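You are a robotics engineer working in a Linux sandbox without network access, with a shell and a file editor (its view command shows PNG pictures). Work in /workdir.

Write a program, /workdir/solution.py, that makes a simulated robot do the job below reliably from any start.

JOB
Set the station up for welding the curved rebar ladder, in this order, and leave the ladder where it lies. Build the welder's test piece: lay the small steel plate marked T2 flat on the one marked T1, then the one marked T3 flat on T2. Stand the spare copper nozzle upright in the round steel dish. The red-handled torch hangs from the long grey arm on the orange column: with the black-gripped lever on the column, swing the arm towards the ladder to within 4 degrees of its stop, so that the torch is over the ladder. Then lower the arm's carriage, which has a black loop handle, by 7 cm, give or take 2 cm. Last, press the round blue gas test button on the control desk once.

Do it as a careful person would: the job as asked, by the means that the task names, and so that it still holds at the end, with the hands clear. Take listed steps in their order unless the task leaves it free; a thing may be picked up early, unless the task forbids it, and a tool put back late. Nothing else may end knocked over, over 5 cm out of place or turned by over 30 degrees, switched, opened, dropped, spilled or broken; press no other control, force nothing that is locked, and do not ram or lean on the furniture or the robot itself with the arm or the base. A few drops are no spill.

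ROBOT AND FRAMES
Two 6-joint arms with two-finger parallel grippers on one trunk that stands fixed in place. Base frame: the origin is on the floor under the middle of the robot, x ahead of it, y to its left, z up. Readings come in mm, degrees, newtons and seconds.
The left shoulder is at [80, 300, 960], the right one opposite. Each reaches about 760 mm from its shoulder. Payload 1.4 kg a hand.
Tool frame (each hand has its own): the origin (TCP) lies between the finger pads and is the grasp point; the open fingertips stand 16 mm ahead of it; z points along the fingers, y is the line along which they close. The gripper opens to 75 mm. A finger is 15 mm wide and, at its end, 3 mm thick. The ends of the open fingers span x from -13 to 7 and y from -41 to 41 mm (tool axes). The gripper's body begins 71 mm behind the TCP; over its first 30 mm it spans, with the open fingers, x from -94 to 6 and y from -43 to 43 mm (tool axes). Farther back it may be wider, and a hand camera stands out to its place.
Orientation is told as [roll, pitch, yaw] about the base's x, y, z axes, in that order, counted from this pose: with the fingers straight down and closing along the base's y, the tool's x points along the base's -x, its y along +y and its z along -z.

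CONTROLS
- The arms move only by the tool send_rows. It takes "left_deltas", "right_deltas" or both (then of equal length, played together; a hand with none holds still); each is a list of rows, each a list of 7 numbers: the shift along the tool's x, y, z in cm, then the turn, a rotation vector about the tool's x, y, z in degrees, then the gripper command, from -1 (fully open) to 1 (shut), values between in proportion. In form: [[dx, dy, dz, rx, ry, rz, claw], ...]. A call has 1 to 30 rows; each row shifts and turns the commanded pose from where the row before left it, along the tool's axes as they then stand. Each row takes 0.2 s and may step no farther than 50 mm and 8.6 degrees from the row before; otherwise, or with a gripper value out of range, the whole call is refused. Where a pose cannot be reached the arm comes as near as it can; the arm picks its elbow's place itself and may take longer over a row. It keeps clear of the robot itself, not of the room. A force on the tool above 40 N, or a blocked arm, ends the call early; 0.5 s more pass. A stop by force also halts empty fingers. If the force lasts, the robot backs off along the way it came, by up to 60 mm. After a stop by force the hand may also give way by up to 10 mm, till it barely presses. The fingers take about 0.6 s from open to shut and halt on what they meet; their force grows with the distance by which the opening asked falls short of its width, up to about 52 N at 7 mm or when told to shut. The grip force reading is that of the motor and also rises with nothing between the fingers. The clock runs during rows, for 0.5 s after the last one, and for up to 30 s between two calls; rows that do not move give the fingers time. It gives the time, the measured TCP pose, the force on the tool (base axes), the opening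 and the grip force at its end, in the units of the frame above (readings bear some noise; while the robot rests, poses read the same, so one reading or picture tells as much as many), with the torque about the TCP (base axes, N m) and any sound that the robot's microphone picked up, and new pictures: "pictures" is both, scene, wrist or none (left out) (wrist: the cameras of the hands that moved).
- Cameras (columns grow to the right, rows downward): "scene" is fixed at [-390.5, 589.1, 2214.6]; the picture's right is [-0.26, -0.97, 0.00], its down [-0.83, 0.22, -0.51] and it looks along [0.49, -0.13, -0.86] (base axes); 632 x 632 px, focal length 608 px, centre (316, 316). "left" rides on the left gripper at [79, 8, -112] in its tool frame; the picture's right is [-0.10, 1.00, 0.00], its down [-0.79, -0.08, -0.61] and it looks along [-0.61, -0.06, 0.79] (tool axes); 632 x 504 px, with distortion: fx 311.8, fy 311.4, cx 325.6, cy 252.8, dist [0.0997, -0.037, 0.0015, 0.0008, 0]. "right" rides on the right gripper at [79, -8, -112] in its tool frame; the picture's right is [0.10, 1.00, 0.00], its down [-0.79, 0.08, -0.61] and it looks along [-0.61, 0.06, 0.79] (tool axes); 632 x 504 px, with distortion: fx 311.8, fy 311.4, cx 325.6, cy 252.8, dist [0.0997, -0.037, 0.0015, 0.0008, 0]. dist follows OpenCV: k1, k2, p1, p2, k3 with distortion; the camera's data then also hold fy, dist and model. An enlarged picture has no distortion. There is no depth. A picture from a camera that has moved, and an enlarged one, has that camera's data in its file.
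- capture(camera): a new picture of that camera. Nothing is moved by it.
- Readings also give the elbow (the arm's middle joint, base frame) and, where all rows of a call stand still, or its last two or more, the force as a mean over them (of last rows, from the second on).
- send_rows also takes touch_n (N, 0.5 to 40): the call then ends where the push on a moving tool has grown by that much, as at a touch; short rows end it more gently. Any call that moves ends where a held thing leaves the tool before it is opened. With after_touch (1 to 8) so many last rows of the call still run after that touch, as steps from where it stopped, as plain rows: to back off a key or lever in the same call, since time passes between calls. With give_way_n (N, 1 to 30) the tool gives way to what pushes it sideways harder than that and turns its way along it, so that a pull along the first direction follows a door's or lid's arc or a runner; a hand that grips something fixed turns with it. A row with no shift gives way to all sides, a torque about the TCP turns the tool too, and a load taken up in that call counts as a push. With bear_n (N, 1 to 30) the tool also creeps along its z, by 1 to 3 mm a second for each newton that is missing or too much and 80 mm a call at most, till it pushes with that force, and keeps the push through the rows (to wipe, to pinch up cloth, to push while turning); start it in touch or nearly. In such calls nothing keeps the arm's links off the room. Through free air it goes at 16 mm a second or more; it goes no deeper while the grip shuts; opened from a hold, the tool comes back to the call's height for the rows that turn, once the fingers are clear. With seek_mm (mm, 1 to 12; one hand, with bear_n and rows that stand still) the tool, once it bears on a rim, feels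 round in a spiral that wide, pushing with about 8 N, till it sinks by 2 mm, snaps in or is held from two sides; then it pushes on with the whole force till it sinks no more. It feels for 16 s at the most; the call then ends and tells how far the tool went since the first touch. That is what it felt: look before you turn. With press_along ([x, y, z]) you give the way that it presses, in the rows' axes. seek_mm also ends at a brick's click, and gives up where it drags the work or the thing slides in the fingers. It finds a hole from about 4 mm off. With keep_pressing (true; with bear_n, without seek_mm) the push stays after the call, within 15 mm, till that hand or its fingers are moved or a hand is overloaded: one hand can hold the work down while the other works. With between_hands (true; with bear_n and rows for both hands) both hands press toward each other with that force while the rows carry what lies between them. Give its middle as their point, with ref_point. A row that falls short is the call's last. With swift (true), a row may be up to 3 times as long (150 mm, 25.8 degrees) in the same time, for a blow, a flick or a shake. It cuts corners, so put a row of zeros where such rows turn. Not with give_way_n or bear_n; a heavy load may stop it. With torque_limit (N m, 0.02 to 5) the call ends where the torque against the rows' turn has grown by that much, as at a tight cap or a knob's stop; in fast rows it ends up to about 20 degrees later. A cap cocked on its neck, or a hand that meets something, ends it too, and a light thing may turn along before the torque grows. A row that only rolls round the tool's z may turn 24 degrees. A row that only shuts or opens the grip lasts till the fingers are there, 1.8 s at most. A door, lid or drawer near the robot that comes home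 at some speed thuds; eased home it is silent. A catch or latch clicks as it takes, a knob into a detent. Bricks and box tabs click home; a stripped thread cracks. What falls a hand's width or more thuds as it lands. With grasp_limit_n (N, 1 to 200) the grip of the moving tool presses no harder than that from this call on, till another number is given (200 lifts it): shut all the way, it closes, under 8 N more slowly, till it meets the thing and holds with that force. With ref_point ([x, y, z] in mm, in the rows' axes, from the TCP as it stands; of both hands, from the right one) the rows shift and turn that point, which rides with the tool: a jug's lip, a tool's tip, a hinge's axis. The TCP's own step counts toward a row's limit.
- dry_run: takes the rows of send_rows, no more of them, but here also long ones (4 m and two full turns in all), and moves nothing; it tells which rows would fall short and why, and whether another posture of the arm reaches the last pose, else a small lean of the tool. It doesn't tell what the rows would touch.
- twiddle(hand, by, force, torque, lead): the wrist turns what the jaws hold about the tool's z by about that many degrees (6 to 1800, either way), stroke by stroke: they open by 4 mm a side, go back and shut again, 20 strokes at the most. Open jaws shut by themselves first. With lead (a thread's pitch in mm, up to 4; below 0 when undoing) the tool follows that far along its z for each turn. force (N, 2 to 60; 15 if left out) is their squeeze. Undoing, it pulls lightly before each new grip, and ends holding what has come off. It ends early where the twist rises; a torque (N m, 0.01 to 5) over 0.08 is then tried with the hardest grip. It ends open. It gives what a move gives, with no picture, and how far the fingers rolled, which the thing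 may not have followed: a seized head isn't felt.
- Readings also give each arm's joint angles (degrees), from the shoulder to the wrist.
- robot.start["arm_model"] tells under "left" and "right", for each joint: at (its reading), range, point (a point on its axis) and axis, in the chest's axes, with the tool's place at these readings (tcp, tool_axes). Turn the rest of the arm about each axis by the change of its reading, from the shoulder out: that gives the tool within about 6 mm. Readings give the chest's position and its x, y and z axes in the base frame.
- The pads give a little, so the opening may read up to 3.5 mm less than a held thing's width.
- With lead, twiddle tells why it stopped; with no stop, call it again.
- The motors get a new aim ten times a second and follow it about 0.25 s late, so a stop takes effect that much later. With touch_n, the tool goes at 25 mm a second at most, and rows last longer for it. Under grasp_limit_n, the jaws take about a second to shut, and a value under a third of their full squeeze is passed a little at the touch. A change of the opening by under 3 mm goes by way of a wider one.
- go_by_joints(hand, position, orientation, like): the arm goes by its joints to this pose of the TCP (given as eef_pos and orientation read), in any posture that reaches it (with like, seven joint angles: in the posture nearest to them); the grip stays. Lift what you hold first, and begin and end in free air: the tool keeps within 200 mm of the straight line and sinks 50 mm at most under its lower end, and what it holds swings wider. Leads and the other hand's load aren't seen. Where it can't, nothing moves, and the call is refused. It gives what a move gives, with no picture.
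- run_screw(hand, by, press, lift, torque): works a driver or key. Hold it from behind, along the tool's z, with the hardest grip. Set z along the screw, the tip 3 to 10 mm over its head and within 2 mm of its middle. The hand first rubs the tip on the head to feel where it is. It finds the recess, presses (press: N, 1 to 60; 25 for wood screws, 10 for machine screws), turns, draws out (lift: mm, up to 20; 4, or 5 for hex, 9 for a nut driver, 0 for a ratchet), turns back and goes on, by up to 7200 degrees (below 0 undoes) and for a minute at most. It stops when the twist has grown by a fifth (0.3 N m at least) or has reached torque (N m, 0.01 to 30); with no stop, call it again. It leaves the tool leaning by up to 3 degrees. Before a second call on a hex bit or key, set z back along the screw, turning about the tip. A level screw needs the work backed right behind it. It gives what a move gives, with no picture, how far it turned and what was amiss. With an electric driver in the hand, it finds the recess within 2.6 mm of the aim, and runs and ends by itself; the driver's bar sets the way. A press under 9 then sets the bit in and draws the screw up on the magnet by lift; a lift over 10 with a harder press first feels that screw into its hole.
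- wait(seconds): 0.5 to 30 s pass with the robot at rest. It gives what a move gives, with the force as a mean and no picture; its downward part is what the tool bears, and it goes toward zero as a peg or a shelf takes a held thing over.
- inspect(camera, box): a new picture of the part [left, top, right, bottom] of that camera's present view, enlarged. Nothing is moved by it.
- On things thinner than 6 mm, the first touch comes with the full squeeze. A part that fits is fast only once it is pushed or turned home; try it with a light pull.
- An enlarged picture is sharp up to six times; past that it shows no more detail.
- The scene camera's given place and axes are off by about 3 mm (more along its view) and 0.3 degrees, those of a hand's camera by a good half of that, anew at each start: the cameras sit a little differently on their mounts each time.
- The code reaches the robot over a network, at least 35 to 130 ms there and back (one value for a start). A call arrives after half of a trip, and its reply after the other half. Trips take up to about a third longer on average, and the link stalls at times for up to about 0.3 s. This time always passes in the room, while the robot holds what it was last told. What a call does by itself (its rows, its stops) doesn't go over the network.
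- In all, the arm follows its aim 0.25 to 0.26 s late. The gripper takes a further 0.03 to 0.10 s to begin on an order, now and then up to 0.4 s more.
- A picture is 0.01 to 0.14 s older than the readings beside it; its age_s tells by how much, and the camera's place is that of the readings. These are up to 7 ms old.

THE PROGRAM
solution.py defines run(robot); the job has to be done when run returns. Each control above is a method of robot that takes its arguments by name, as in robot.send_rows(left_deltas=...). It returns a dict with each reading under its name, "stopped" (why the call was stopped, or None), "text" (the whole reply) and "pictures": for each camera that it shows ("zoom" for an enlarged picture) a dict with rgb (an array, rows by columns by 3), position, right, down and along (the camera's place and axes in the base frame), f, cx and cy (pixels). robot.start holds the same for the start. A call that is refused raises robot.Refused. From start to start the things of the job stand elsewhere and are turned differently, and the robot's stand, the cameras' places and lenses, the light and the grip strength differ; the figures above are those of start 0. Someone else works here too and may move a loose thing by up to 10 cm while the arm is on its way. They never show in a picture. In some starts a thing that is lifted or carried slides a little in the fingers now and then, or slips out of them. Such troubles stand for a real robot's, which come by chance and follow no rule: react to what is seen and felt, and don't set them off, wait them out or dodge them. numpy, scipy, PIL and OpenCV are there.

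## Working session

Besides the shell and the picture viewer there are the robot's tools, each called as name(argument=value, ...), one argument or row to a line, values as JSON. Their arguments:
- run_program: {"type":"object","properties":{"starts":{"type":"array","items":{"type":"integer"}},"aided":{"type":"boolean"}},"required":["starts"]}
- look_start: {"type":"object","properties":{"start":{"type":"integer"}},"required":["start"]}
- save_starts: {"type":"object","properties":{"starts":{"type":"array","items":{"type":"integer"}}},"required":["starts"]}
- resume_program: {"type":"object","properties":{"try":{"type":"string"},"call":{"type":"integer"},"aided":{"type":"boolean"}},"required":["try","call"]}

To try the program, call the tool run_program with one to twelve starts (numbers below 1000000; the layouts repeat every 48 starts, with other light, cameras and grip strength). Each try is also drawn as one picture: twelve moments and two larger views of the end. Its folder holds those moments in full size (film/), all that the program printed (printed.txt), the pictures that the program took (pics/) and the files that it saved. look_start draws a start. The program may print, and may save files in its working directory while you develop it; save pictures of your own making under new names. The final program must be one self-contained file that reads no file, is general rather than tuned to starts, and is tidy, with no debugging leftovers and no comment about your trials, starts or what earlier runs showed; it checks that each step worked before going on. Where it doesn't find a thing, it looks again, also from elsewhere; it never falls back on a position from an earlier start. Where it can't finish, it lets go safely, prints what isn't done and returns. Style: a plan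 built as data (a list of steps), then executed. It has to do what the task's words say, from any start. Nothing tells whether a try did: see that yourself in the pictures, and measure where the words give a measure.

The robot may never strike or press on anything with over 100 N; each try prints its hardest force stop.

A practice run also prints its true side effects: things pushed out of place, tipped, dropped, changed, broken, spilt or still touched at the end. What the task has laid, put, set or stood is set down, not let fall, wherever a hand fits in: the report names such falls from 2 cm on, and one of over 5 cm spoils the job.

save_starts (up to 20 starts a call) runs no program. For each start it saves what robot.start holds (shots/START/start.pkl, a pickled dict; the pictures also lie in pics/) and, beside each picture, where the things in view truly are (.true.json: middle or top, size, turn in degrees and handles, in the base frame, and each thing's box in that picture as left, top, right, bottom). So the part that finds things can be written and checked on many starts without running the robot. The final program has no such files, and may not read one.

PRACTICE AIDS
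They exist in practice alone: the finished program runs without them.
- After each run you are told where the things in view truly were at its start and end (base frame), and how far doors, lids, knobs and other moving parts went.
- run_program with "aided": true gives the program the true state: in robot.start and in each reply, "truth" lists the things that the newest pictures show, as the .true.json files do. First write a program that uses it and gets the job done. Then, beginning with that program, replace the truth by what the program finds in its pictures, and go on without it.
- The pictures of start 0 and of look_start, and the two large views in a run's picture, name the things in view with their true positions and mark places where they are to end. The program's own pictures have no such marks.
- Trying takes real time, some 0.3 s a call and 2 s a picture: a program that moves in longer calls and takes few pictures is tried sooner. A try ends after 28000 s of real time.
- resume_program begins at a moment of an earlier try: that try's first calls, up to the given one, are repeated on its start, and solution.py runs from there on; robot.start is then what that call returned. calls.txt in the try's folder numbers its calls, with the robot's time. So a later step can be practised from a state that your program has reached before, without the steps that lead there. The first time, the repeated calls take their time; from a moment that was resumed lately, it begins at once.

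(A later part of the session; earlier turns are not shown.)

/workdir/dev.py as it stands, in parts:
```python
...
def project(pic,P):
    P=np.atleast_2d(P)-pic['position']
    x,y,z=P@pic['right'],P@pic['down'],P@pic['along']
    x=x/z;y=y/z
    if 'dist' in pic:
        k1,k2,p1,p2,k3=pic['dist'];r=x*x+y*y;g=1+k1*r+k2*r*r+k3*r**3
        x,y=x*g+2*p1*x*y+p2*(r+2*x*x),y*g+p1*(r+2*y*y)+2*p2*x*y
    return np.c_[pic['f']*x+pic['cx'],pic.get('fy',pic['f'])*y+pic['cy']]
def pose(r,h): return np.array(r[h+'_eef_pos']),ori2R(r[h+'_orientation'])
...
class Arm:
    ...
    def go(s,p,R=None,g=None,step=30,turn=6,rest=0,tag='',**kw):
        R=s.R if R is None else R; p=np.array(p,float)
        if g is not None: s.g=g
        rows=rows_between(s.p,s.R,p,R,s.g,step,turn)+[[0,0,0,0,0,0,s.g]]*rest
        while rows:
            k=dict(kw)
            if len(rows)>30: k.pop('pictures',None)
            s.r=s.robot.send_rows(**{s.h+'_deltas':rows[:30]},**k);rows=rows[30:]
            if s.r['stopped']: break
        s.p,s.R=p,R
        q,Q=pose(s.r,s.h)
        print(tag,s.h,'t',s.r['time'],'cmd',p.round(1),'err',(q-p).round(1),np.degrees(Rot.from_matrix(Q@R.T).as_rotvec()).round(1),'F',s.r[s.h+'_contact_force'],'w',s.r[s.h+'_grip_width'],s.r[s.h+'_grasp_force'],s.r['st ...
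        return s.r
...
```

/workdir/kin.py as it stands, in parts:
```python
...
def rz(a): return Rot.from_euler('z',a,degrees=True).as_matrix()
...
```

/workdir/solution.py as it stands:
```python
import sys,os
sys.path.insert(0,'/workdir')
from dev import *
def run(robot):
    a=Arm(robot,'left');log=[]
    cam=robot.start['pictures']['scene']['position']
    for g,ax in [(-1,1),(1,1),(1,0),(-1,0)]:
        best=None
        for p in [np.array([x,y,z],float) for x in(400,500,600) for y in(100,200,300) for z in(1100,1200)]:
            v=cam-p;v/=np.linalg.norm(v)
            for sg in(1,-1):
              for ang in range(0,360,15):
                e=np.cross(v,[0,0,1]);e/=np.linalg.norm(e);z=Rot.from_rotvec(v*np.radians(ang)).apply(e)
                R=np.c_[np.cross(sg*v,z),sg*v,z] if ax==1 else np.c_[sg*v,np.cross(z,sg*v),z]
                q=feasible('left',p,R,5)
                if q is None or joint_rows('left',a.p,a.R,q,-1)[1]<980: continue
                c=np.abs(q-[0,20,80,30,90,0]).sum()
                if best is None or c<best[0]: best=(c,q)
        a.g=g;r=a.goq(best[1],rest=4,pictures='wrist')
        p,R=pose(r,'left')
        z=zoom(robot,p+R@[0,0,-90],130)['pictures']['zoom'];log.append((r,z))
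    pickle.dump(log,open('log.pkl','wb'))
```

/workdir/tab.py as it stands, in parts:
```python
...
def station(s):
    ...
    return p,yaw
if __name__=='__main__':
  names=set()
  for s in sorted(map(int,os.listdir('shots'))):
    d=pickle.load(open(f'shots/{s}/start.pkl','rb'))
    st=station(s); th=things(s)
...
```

run_program(
  starts=[3],
)

```text
start 3: the program ran to its end; ended at 17 s after 8 calls; force stops 0; side effects: none; picture: runs/007_start3/film.png
truly, at the start (base frame, mm): steel test coupon middle [495.0, 304.0, 905.0], turned -137.0 degrees; steel test coupon middle [389.0, 84.0, 905.0], turned 46.0 degrees; steel test coupon middle [486.0, -59.0, 905.0], turned 54.0 degrees; copper gas nozzle middle [587.0, -384.0, 936.0], turned -117.0 degrees; steel parts dish middle [611.0, -218.0, 921.0], turned 38.0 degrees; torch swing lever middle [273.0, 952.0, 1192.0], turned to 25.0 degrees (shut 0.0, open 32.0); torch lift carriage middle [279.0, 909.0, 1257.0], slid to 90.0 (shut -8.0, open 100.0); gas test button middle [18.0, 725.0, 930.0], slid to -0.0 (shut 0.0, open 5.0); curved rebar ladder middle [1295.0, -295.0, 913.0], turned 180.0 degrees; wire brush middle [605.0, 460.0, 920.0], turned -87.0 degrees; spanner middle [665.0, 390.0, 904.0], turned -96.0 degrees; ribbed cross bar middle [595.0, 27.0, 904.0], turned -88.0 degrees; ribbed cross bar middle [625.0, 39.0, 904.0], turned -89.0 degrees; ribbed cross bar middle [655.0, 51.0, 904.0], turned -91.0 degrees
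truly, at the end (base frame, mm): steel test coupon middle [495.0, 304.0, 905.0], turned -137.0 degrees; steel test coupon middle [389.0, 84.0, 905.0], turned 46.0 degrees; steel test coupon middle [486.0, -59.0, 905.0], turned 54.0 degrees; copper gas nozzle middle [587.0, -384.0, 936.0], turned -117.0 degrees; steel parts dish middle [611.0, -218.0, 921.0], turned 38.0 degrees; torch swing lever middle [273.0, 952.0, 1192.0], turned to 25.0 degrees (shut 0.0, open 32.0); torch lift carriage middle [279.0, 909.0, 1257.0], slid to 90.0 (shut -8.0, open 100.0); gas test button middle [18.0, 725.0, 930.0], slid to -0.0 (shut 0.0, open 5.0); curved rebar ladder middle [1295.0, -295.0, 913.0], turned 180.0 degrees; wire brush middle [605.0, 460.0, 920.0], turned -87.0 degrees; spanner middle [665.0, 390.0, 904.0], turned -96.0 degrees; ribbed cross bar middle [595.0, 27.0, 904.0], turned -88.0 degrees; ribbed cross bar middle [625.0, 39.0, 904.0], turned -89.0 degrees; ribbed cross bar middle [655.0, 51.0, 904.0], turned -91.0 degrees; near outer centring finger middle [779.0, 189.0, 904.0], slid to 0.0 (shut 0.0, open 170.0)
truly, parts that move: torch swing lever turns from 0 (shut) to 32 (open) degrees: 25 at the start, 25 to 25 on the way, 25 at the end; torch lift carriage slides from -8 (shut) to 100 (open) mm: 90 at the start, 90 to 90 on the way, 90 at the end; gas test button slides from 0 (shut) to 5 (open) mm: -0 at the start, -0 to -0 on the way, -0 at the end; near outer centring finger slides from 0 (shut) to 170 (open) mm: 0 at the start, 0 to 0 on the way, 0 at the end
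```

```bash
cd /workdir; cat > t1.py <<'E'
from dev import *
log=pickle.load(open('runs/007_start3/log.pkl','rb'))
ims=[]
for k,(r,z) in enumerate(log[:3]):
    p,R=pose(r,'left')
    ax=0 if k<2 else 1
    U,V=np.meshgrid(np.arange(-140,140,.45),np.arange(-270,50,.45))
    P=np.zeros(U.shape+(3,));P[...,ax]=U;P[...,2]=V
    uv=project(z,(P.reshape(-1,3)@R.T+p)).reshape(*U.shape,2).astype(np.float32)
    im=cv2.remap(z['rgb'],uv[...,0],uv[...,1],cv2.INTER_CUBIC)[...,::-1].copy()
    im=(255*(im/255.)**.6).astype(np.uint8)
    for u in range(-140,141,20): cv2.line(im,(int((u+140)/.45),0),(int((u+140)/.45),2000),(0,255,0) if u==0 else (0,160,255),1);cv2.putText(im,str(u),(int((u+140)/.45),12),0,.35,(0,0,255))
    for u in range(-260,51,20): cv2.line(im,(0,int((u+270)/.45)),(2000,int((u+270)/.45)),(0,255,0) if u==0 else (0,160,255),1);cv2.putText(im,str(u),(0,int((u+270)/.45)),0,.35,(0,0,255))
    ims.append(im)
cv2.imwrite('v/m1.png',np.hstack(ims))
E
python3 t1.py
```

```text
(no output)
```

View /workdir/v/m1.png

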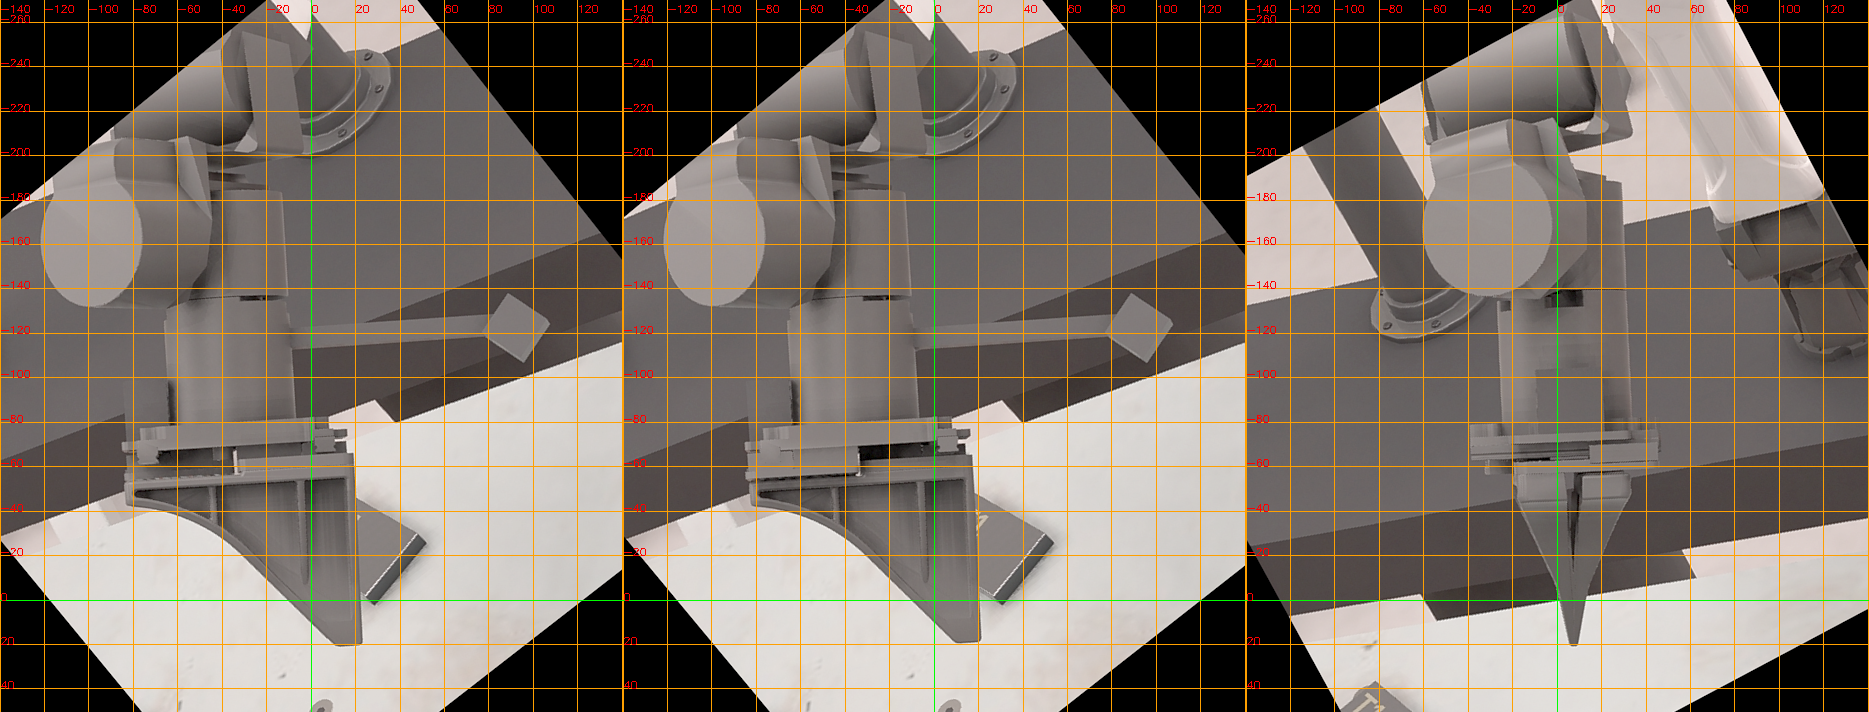

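```bash
cd /workdir; cat > t2.py <<'E'
from dev import *
from tab import station,things
def stat(s):
    st=station(s)
    if st is None:
        for o in (s%48,s%48+48):
            if os.path.isdir(f'shots/{o}') and station(o): st=station(o)
    p,yaw=st;return p,round(np.degrees(yaw)/45)*45
S=sorted(map(int,os.listdir('shots')))
def sweep(x0,x1,y0,y1,z,res):
    X,Y=np.meshgrid(np.arange(x1,x0,-res),np.arange(y1,y0,-res),indexing='ij');out=[]
    for s in S:
        pic=pickle.load(open(f'shots/{s}/start.pkl','rb'))['pictures']['scene'];p,yaw=stat(s)
        P=np.c_[X.ravel(),Y.ravel(),np.full(X.size,z)]@rz(yaw).T+[*p,0]
        uv=project(pic,P).reshape(*X.shape,2).astype(np.float32)-.5
        o=cv2.remap(pic['rgb'].astype(np.float32),uv[...,0],uv[...,1],cv2.INTER_LINEAR,borderValue=(np.nan,)*3);out.append(o)
    im=np.nan_to_num(np.nanmedian(out,0)).astype(np.uint8)[...,::-1].copy()
    g=100 if res>1 else 50
    for x in range(-1000,2000,g):
        i=int((x1-x)/res);cv2.line(im,(0,i),(8,i),(0,0,255));cv2.putText(im,str(x),(10,i+4),0,.4,(0,0,255))
        for y in range(-2000,1000,g): cv2.circle(im,(int((y1-y)/res),i),1,(255,0,255),-1)
    for y in range(-2000,1000,g):
        j=int((y1-y)/res);cv2.line(im,(j,0),(j,8),(0,0,255));cv2.putText(im,str(y),(j-15,20),0,.4,(0,0,255))
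    return im
if __name__=='__main__':
    a=sweep(-100,900,-1700,100,900,1.25)
    b=np.hstack([sweep(-700,-60,-340,20,z,.75) for z in(920,935)]+[sweep(-320,320,-340,20,1035,.75)])
    cv2.imwrite('v/m1.png',a);cv2.imwrite('v/m2.png',b)
E
python3 t2.py 2>/dev/null
```

```text
bash:  1824 Killed                     python3 t2.py 2> /dev/null
```

View /workdir/v/m1.png

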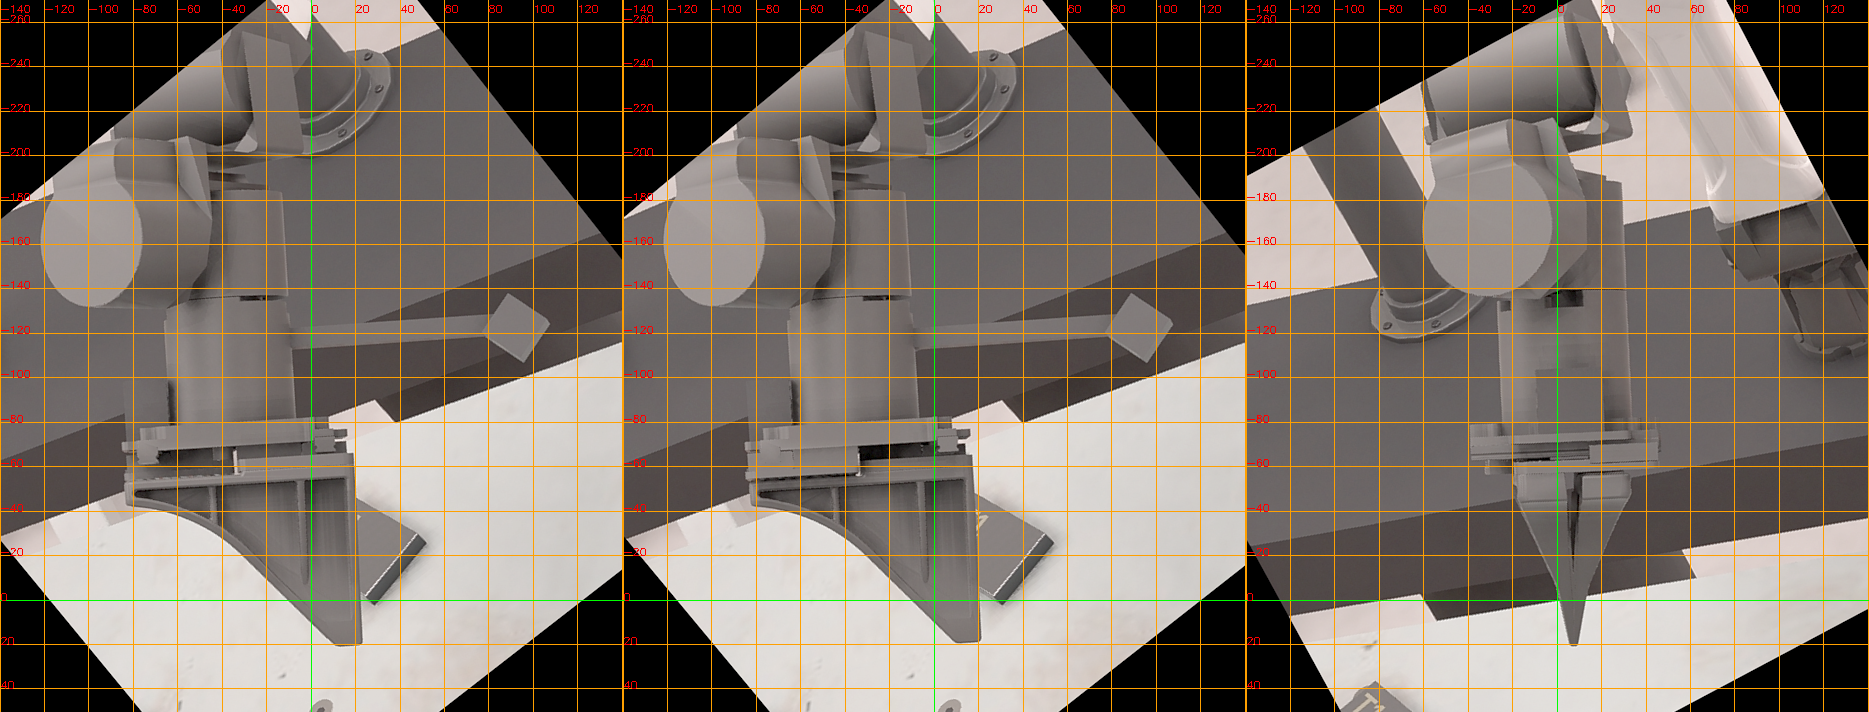

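View /workdir/v/m2.png

```text
The path /workdir/v/m2.png does not exist. Please provide a valid path.
```

```bash
cd /workdir; free -m | head -2; python3 - <<'E'
import re
s=open('t2.py').read()
s=s.replace("o=cv2.remap(pic['rgb'].astype(np.float32),uv[...,0],uv[...,1],cv2.INTER_LINEAR,borderValue=(np.nan,)*3);out.append(o)","o=cv2.remap(pic['rgb'],uv[...,0],uv[...,1],cv2.INTER_LINEAR,borderValue=(255*(s%2),)*3);out.append(o)")
s=s.replace("im=np.nan_to_num(np.nanmedian(out,0)).astype(np.uint8)[...,::-1].copy()","out=np.array(out);out.sort(0);im=out[len(out)//2][...,::-1].copy()")
s=s.replace("-100,900,-1700,100,900,1.25","-100,700,-1600,-100,900,1.25").replace("(920,935)]+[sweep(-320,320,","(920,)]+[sweep(-320,100,")
open('t2.py','w').write(s)
E
python3 t2.py
```

```text
               total        used        free      shared  buff/cache   available
Mem:            3984         252        3821          13          70        3732Traceback (most recent call last):
  File "/workdir/t2.py", line 27, in <module>
    b=np.hstack([sweep(-700,-60,-340,20,z,.75) for z in(920,)]+[sweep(-320,100,-340,20,1035,.75)])
    return _nx.concatenate(arrs, 1, dtype=dtype, casting=casting)
           ~~~~~~~~~~~~~~~^^^^^^^^^^^^^^^^^^^^^^^^^^^^^^^^^^^^^^^
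ValueError: all the input array dimensions except for the concatenation axis must match exactly, but along dimension 0, the array at index 0 has size 854 and the array at index 1 has size 560
```

View /workdir/v/m1.png

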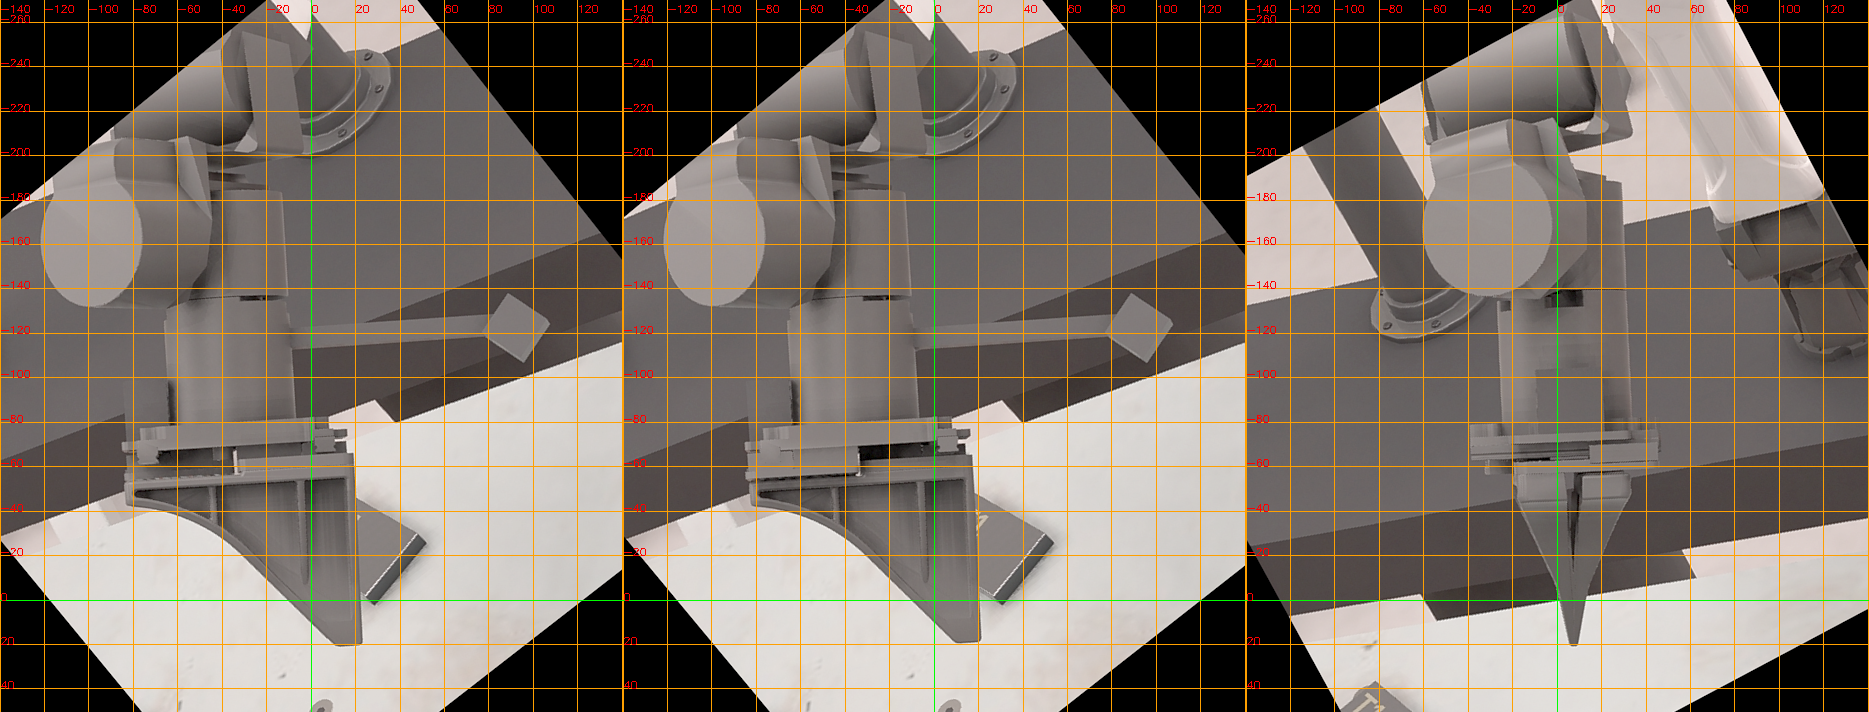

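```bash
cd /workdir; sed -i 's/sweep(-320,100,-340,20,1035,.75)/sweep(-320,320,-340,20,1035,.75)/; s#v/m1.png#v/tab.png#; s#v/m2.png#v/desk.png#' t2.py; python3 t2.py && ls -la v
```

```text
total 3436
drwxr-xr-x 2 agent agent    4096 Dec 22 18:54 .
drwxr-xr-x 8 agent agent    4096 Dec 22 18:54 ..
-rw-r--r-- 1 agent agent    7829 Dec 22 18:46 cal.txt
-rw-r--r-- 1 agent agent  989802 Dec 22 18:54 desk.png
-rw-r--r-- 1 agent agent 1390771 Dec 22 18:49 m1.png
-rw-r--r-- 1 agent agent  340442 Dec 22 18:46 map.png
-rw-r--r-- 1 agent agent  770420 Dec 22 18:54 tab.png
```

View /workdir/v/tab.png

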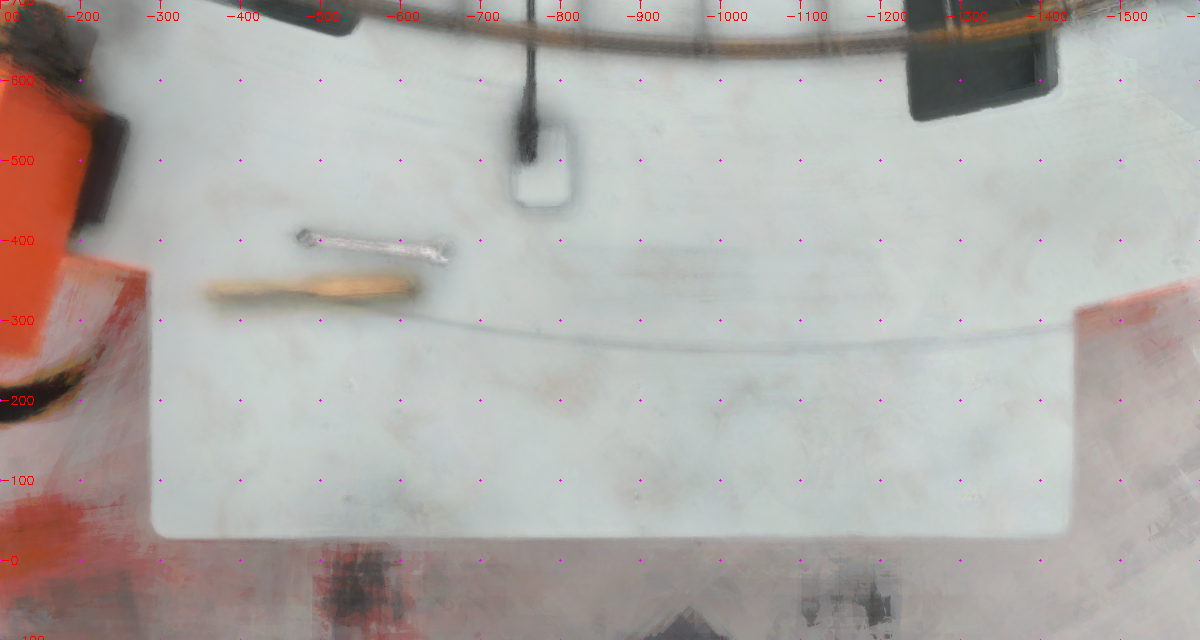

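View /workdir/v/desk.png

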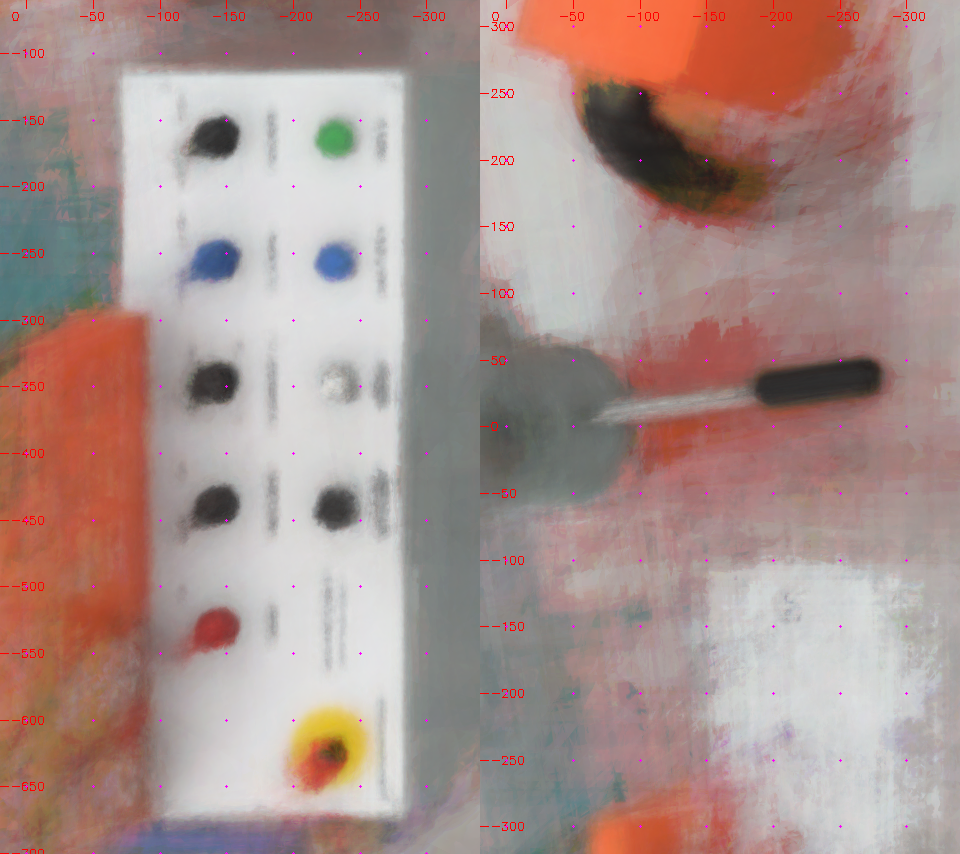

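```bash
mkdir -p /workdir/src; cd /workdir; cat > src/a_base.py <<'E'
"""Set the rebar welding station up: test piece, nozzle, torch arm and gas test.

Lengths are in mm, angles in degrees, and poses are 4x4 matrices in the base frame.
"""
import itertools
from collections import namedtuple

import cv2
import numpy as np
from scipy import ndimage
from scipy.optimize import least_squares, minimize
from scipy.spatial.transform import Rotation


class Trouble(Exception):
    """A step cannot go on the way it was begun."""


# ---------------------------------------------------------------- geometry

def shift(x=0.0, y=0.0, z=0.0):
    """Translation; array arguments give a stack of poses."""
    xyz = np.stack(np.broadcast_arrays(x, y, z), -1)
    pose = np.tile(np.eye(4), xyz.shape[:-1] + (1, 1))
    pose[..., :3, 3] = xyz
    return pose


def turn(axis, angle):
    """Rotation about 'x', 'y' or 'z'; an array of angles gives a stack of poses."""
    i, j = {'x': (1, 2), 'y': (2, 0), 'z': (0, 1)}[axis]
    angle = np.radians(angle)
    pose = np.tile(np.eye(4), np.shape(angle) + (1, 1))
    pose[..., i, i] = pose[..., j, j] = np.cos(angle)
    pose[..., j, i], pose[..., i, j] = np.sin(angle), -np.sin(angle)
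    return pose


def flat(x, y, z, yaw=0.0):
    return shift(x, y, z) @ turn('z', yaw)


def from_vector(vector):
    """Pose from a shift and a rotation vector."""
    pose = shift(*vector[:3])
    pose[:3, :3] = Rotation.from_rotvec(vector[3:], degrees=True).as_matrix()
    return pose


def to_vector(pose):
    return np.r_[pose[:3, 3], Rotation.from_matrix(pose[:3, :3]).as_rotvec(degrees=True)]


def inverse(pose):
    return np.linalg.inv(pose)


def apply(pose, points):
    """Points (n, 3) carried by a pose or by each of a stack of poses."""
    return np.asarray(points, float) @ np.swapaxes(pose[..., :3, :3], -1, -2) + pose[..., None, :3, 3]


def place_of(pose):
    return pose[..., :3, 3]


def yaw_of(pose):
    return np.degrees(np.arctan2(pose[..., 1, 0], pose[..., 0, 0]))


def wrap(angle, period=360.0):
    return (angle + period / 2) % period - period / 2


def length(vector):
    return np.linalg.norm(vector, axis=-1)


def apart(a, b):
    """Distance between two poses as seen from above."""
    return length(a[..., :2, 3] - b[..., :2, 3])


def line(start, end, count):
    return np.linspace(np.array(start, float), np.array(end, float), count)


def grid(*axes):
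    """Every combination of the axes' values, one array for each axis."""
    return [values.ravel() for values in np.meshgrid(*axes, indexing='ij')]


# ---------------------------------------------------------------- pictures

class View:
    """A picture with its camera; `valid` masks the pixels that show the room."""

    def __init__(self, picture, pose=None):
        self.rgb = picture['rgb']
        self.focal = np.array([picture['f'], picture.get('fy', picture['f'])])
        self.centre = np.array([picture['cx'], picture['cy']])
        self.dist = picture.get('dist', np.zeros(5))
        self.valid = np.ones(self.rgb.shape[:2], np.uint8)
        self.pose = self.stated_pose(picture) if pose is None else pose

    @staticmethod
    def stated_pose(picture):
        pose = shift(*picture['position'])
        axes = np.column_stack([picture['right'], picture['down'], picture['along']])
        pose[:3, :3] = Rotation.from_matrix(axes).as_matrix()
        return pose

    @property
    def eye(self):
        return place_of(self.pose)

    def project(self, points, pose=None):
        """Pixel (column, row) of each point; what is far out of view lands outside the picture."""
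        pose = self.pose if pose is None else pose
        local = (np.asarray(points, float) - place_of(pose)) @ pose[:3, :3]
        depth = np.maximum(local[..., 2], 1e-3)
        x, y = np.clip(local[..., 0] / depth, -1.3, 1.3), np.clip(local[..., 1] / depth, -1.3, 1.3)
        k1, k2, p1, p2, k3 = self.dist
        r = x * x + y * y
        gain = 1 + r * (k1 + r * (k2 + r * k3))
        bent = np.stack([x * gain + 2 * p1 * x * y + p2 * (r + 2 * x * x),
                         y * gain + 2 * p2 * x * y + p1 * (r + 2 * y * y)], -1)
        return np.where(local[..., 2:] > 1, bent * self.focal + self.centre - 0.5, -1e3)

    def sample(self, image, points):
        """The image's values at the points (zero outside it)."""
        pixels = self.project(points).astype(np.float32)
        rows = pixels.reshape(-1, pixels.shape[-2], 2)
        values = np.concatenate([cv2.remap(image, rows[i:i + 30000], None, cv2.INTER_LINEAR)
                                 for i in range(0, len(rows), 30000)])
        return values.reshape(pixels.shape[:-1] + image.shape[2:])

    def sees(self, points):
        return self.sample(self.valid.astype(np.float32), points) > 0.99

    def grain(self, point):
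        """How many mm a pixel spans at the point."""
        return length(point - self.eye) / self.focal[0]


def blur(image, sigma):
    return cv2.GaussianBlur(image.astype(np.float32), (0, 0), sigma)


def ramp(value, low, high):
    return np.clip((value - low) / (high - low), 0, 1)


def balanced(view):
    """The picture scaled so that its light grey surfaces come out as (1, 1, 1)."""
    rgb = view.rgb.astype(np.float32) + 1
    pixels = rgb[view.valid > 0]
    greys = pixels[pixels.min(1) > 0.7 * pixels.max(1)]
    greys = greys if len(greys) > 100 else pixels
    return rgb / np.median(greys[greys.sum(1) >= np.median(greys.sum(1))], 0)


def colour_maps(view):
    """How well each pixel matches each of the colours found on the station, from 0 to 1."""
    rgb = balanced(view)
    hue, saturation, value = cv2.split(cv2.cvtColor(rgb, cv2.COLOR_RGB2HSV))
    vivid = ramp(saturation, 0.25, 0.45) * ramp(value, 0.15, 0.3)
    slopes = [cv2.Sobel(blur(np.log(rgb), 0.7), -1, dx, 1 - dx) / 8 for dx in (0, 1)]

    def near(centre, width):
        return vivid * ramp(-abs(wrap(hue - centre)), -width - 6, -width)

    maps = dict(orange=near(15, 9) * ramp(saturation, 0.5, 0.65), green=near(130, 28), blue=near(220, 14),
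                red=near(356, 8), yellow=near(50, 10), copper=near(24, 12), black=ramp(-value, -0.45, -0.3),
                pale=ramp(value, 0.7, 0.9) * (1 - vivid),
                edge=ramp(np.sqrt(sum(s * s for s in slopes).sum(2)), 0.015, 0.08))
    return {name: (image * view.valid).astype(np.float32) for name, image in maps.items()}
E
cat > src/b_station.py <<'E'


# ---------------------------------------------------------------- the station
# Its frame: origin on the floor under the column, x across the table away from its front edge.

TABLE_Z, DESK_Z, BUTTON_Z = 900.0, 920.0, 935.0
TABLE_FRONT, TABLE_LEFT, TABLE_RIGHT, WORK_DEPTH = 28.0, -289.0, -1440.0, 540.0
TABLE_OUTLINE = np.array([(TABLE_FRONT, TABLE_LEFT), (362, TABLE_LEFT), (620, -260), (620, -1700), (420, -1700),
                          (312, TABLE_RIGHT), (TABLE_FRONT, TABLE_RIGHT)], np.float32)
GAS_BUTTON = (-254, -234, BUTTON_Z)

# What the station looks like: colour, weight and the points that show it.
LANDMARKS = [
    ('green', 6, [(-162, -234, 932)]),
    ('blue', 5, [(-254, -234, 932), (-254, -144, 938)]),
    ('red', 3, [(-530, -144, 938), (-620, -228, 962)]),
    ('yellow', 1, [(-620 + 22 * c, -228 + 22 * s, DESK_Z) for c, s in ((1, 0), (0, 1), (-1, 0), (0, -1))]),
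    ('black', 2, [(-162, -144, 932), (-346, -144, 932), (-438, -144, 932), (-438, -234, 930)]),
    ('pale', 0.4, [(x, y, DESK_Z) for x in (-208, -300, -392, -484, -570) for y in (-200, -250)]),
    ('orange', 0.5, np.r_[line((0, 0, 650), (0, 0, 950), 5), line((-320, -82, 1020), (-650, -82, 1020), 5),
                          line((330, -90, 1030), (520, -140, 1030), 5)]),
    ('black', 0.5, line((590, -1260, TABLE_Z), (610, -1390, TABLE_Z), 4)),
    ('edge', 0.3, np.r_[line((TABLE_FRONT, -330, TABLE_Z), (TABLE_FRONT, -1400, TABLE_Z), 24),
                        line((70, TABLE_LEFT, TABLE_Z), (330, TABLE_LEFT, TABLE_Z), 6),
                        line((70, TABLE_RIGHT, TABLE_Z), (290, TABLE_RIGHT, TABLE_Z), 6),
                        line((-140, -284, DESK_Z), (-650, -284, DESK_Z), 10),
                        line((-114, -90, DESK_Z), (-114, -270, DESK_Z), 5)]),
]


def find_station(views):
    """The station's pose that best explains the views, or None if none stands out."""
    cell, span = 10, 240
    maps = [colour_maps(view) for view in views]
    x, y = np.meshgrid(*[np.arange(-span, span) * cell] * 2, indexing='ij')
    marks, layers = [], {}
    for colour, weight, points in LANDMARKS:
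        for point in points:
            key = colour, round(point[2] / 10) * 10
            if key not in layers:
                plane = np.dstack([x, y, np.full(x.shape, key[1])])
                layers[key] = np.max([view.sample(cv2.dilate(blur(m[colour], 0.8), np.ones((3, 3))), plane)
                                      for view, m in zip(views, maps)], 0)
            marks.append((weight, point, layers[key]))
    reach, found = 130, []
    for yaw in np.arange(-180, 180, 1.5):
        total = np.zeros((2 * reach, 2 * reach), np.float32)
        for weight, point, layer in marks:
            i, j = np.round(apply(turn('z', yaw), [point])[0, :2] / cell).astype(int) + span - reach
            part = layer[max(i, 0):i + 2 * reach, max(j, 0):j + 2 * reach]
            total[max(-i, 0):, max(-j, 0):][:part.shape[0], :part.shape[1]] += weight * part
        i, j = np.unravel_index(total.argmax(), total.shape)
        found.append((total[i, j], (i - reach) * cell, (j - reach) * cell, yaw))
    score, *best = max(found)
    rival = max(f[0] for f in found if abs(wrap(f[3] - best[2])) > 20)
    if score < rival + 4:
        return None

    for sigma in (2.5, 1.2):
        soft = [{colour: blur(image, sigma) for colour, image in m.items()} for m in maps]

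        def misfit(p):
            pose = flat(p[0], p[1], 0, p[2])
            return -sum(weight * view.sample(m[colour], apply(pose, points)).sum()
                        for view, m in zip(views, soft) for colour, weight, points in LANDMARKS)

        simplex = np.r_[[best], best + np.diag([6, 6, 0.6])]
        best = minimize(misfit, best, method='Nelder-Mead', options=dict(initial_simplex=simplex, xatol=0.02)).x
    return flat(best[0], best[1], 0, best[2])
E
cat > build.sh <<'E'
#!/bin/bash
# build.sh [extra files]: concatenates the parts
cd /workdir; cat src/[a-y]_*.py > core.py; cat core.py "$@" > solution.py
E
chmod +x build.sh; ./build.sh; cat > t3.py <<'E'
import pickle,os,time,sys
import core
from core import *
from t2 import stat,S
src=open('core.py').read().replace("    if score < rival + 4:","    global INFO;INFO=(score,rival)\n    if score < rival + 4:")
G={};exec(src,G)
for s in S:
    pic=pickle.load(open(f'shots/{s}/start.pkl','rb'))['pictures']['scene'];p,yaw=stat(s)
    t=time.time();T=G['find_station']([View(pic)])
    if T is None: print(s,None,G['INFO']);continue
    Tt=flat(*p,0,yaw);P=[GAS_BUTTON,(28,-1400,900)]
    print(s,np.round(G['INFO']).astype(int),(apply(T,P)-apply(Tt,P))[:,:2].round().astype(int).ravel(),round(wrap(yaw_of(T)-yaw),1),end=' | ' if s%3!=2 else '\n')
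print(time.time()-t)
E
python3 t3.py
```

```text
0 [48 25] [1 1 0 1] -0.0 | 1 [56 25] [ -8   7 -19   4] -0.5 | 2 [58 38] [ 0 -6  2 -5] 0.1
3 [45 27] [-1  6 -5  5] -0.2 | 4 [39 28] [-4 -1 -4 -1] -0.0 | 5 [54 26] [ 2 -9  1 -9] -0.1
6 [43 26] [ 2 -6  3 -6] 0.0 | 7 [58 34] [ 7  3 10  4] 0.2 | 8 [56 29] [7 1 8 2] 0.1
9 [47 28] [-2  1  2 -1] 0.2 | 10 [37 29] [-8 -5 -1 -3] 0.3 | 11 [54 23] [ 1  3 -4  6] -0.3
12 [58 34] [-1  4  6  5] 0.3 | 13 [49 33] [-6  2 -8  3] -0.1 | 14 [55 32] [ 2 12  0 12] -0.1
15 [49 35] [-11 -13 -23  -6] -0.6 | 16 [52 25] [-5 -1 -1 -3] 0.2 | 17 [47 34] [8 3 4 2] -0.2
18 [57 32] [-1 -2  4 -1] 0.2 | 19 [58 29] [-3 -1 -1 -3] 0.1 | 20 [57 33] [  1 -11   2 -11] 0.0
21 [58 26] [-1 -4 -3 -5] -0.1 | 22 [42 28] [-5 15  0 17] 0.3 | 23 [51 25] [0 0 7 2] 0.4
24 [58 27] [ 0 -7 -1 -7] -0.0 | 25 [53 21] [ 4 -4 -1 -1] -0.3 | 26 [55 31] [12  2  5  1] -0.4
27 [33 19] [ 2 -4  5 -3] 0.1 | 28 [57 31] [9 1 8 1] -0.0 | 29 [57 29] [-1 -4 -3 -5] -0.1
30 [57 27] [3 3 1 3] -0.1 | 31 [50 26] [-4 -7 -2 -8] 0.1 | 32 [58 31] [0 1 6 3] 0.3
33 [49 24] [4 3 5 3] 0.1 | 34 [43 29] [ 1 -6  1 -6] 0.0 | 35 [57 28] [ 3 -1 -5 -3] -0.4
48 [56 31] [  4 -23  -5 -25] -0.4 | 49 [57 28] [ 2 -1  2 -1] 0.0 | 50 [43 28] [ 0  0 -7 -1] -0.3
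51 [38 20] [-5  6 -4  7] 0.1 | 52 [54 27] [ 0  1 -4  1] -0.2 | 53 [53 26] [ 6 -3 10 -5] 0.2
54 [58 31] [ 0 -3 -6 -5] -0.3 | 55 [57 31] [ 3 16  5 16] 0.1 | 56 [57 25] [-2  1  4  2] 0.3
57 [43 20] [ 0 11 -3 13] -0.1 | 58 [57 25] [-1 -1  7  0] 0.4 | 59 [53 23] [ 7 -4  6 -4] -0.1
60 [41 28] [-7  3 -9  2] -0.1 | 61 [49 27] [-3 -1 -5  1] -0.1 | 62 [54 35] [-14  16 -12  16] 0.1
63 [54 28] [ -6  -9   1 -14] 0.4 | 64 [57 25] [ 1 -2 -3  1] -0.2 | 65 [57 27] [1 8 0 8] -0.0
66 [56 23] [ 0 11 -2 10] -0.1 | 67 [50 27] [-10 -12  -6 -14] 0.2 | 1.1410462856292725
```

```bash
cd /workdir; cat > t4.py <<'E'
from core import *
import pickle
from dev import pose as dpose
U,V=np.meshgrid(np.arange(-50,50,.5),np.arange(36,-36,-.5))
P=np.dstack([U,V,np.full(U.shape,5.)])
tiles=[]
for run in ['2','0','29','13']:
    st,zs,log=pickle.load(open(f'runs/006_start{run}/log.pkl','rb'))
    cal=pickle.load(open(f'runs/006_start{run}/cal.pkl','rb'))
    cs=[t for t in st['truth'] if 'coupon' in t['name']]
    row=[]
    for c in cs:
        W=apply(flat(*c['centre'],c['yaw']),P)
        vs=[View(z) for z in zs];v=max(vs,key=lambda v:v.sees(W).mean());row.append(v.sample(v.rgb,W))
    for h,q,p,R,pt,Rt,qc,*_ in cal[::2]:
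        r=[l[2] for l in log if l[0]==h and np.allclose(l[1],qc)][0]
        A=shift(*p);A[:3,:3]=R;B=shift(*pt);B[:3,:3]=Rt
        v=View(r['pictures'][h]);v.pose=B@inverse(A)@v.pose
        c=min(cs,key=lambda c:length(v.project(np.array(c['centre']))-[320,150]))
        row.append(v.sample(v.rgb,apply(flat(*c['centre'],c['yaw']),P)))
    tiles.append(np.hstack(row[:9]))
cv2.imwrite('v/p1.png',np.vstack(tiles)[...,::-1])
E
python3 t4.py && echo ok
```

```text
ok
```

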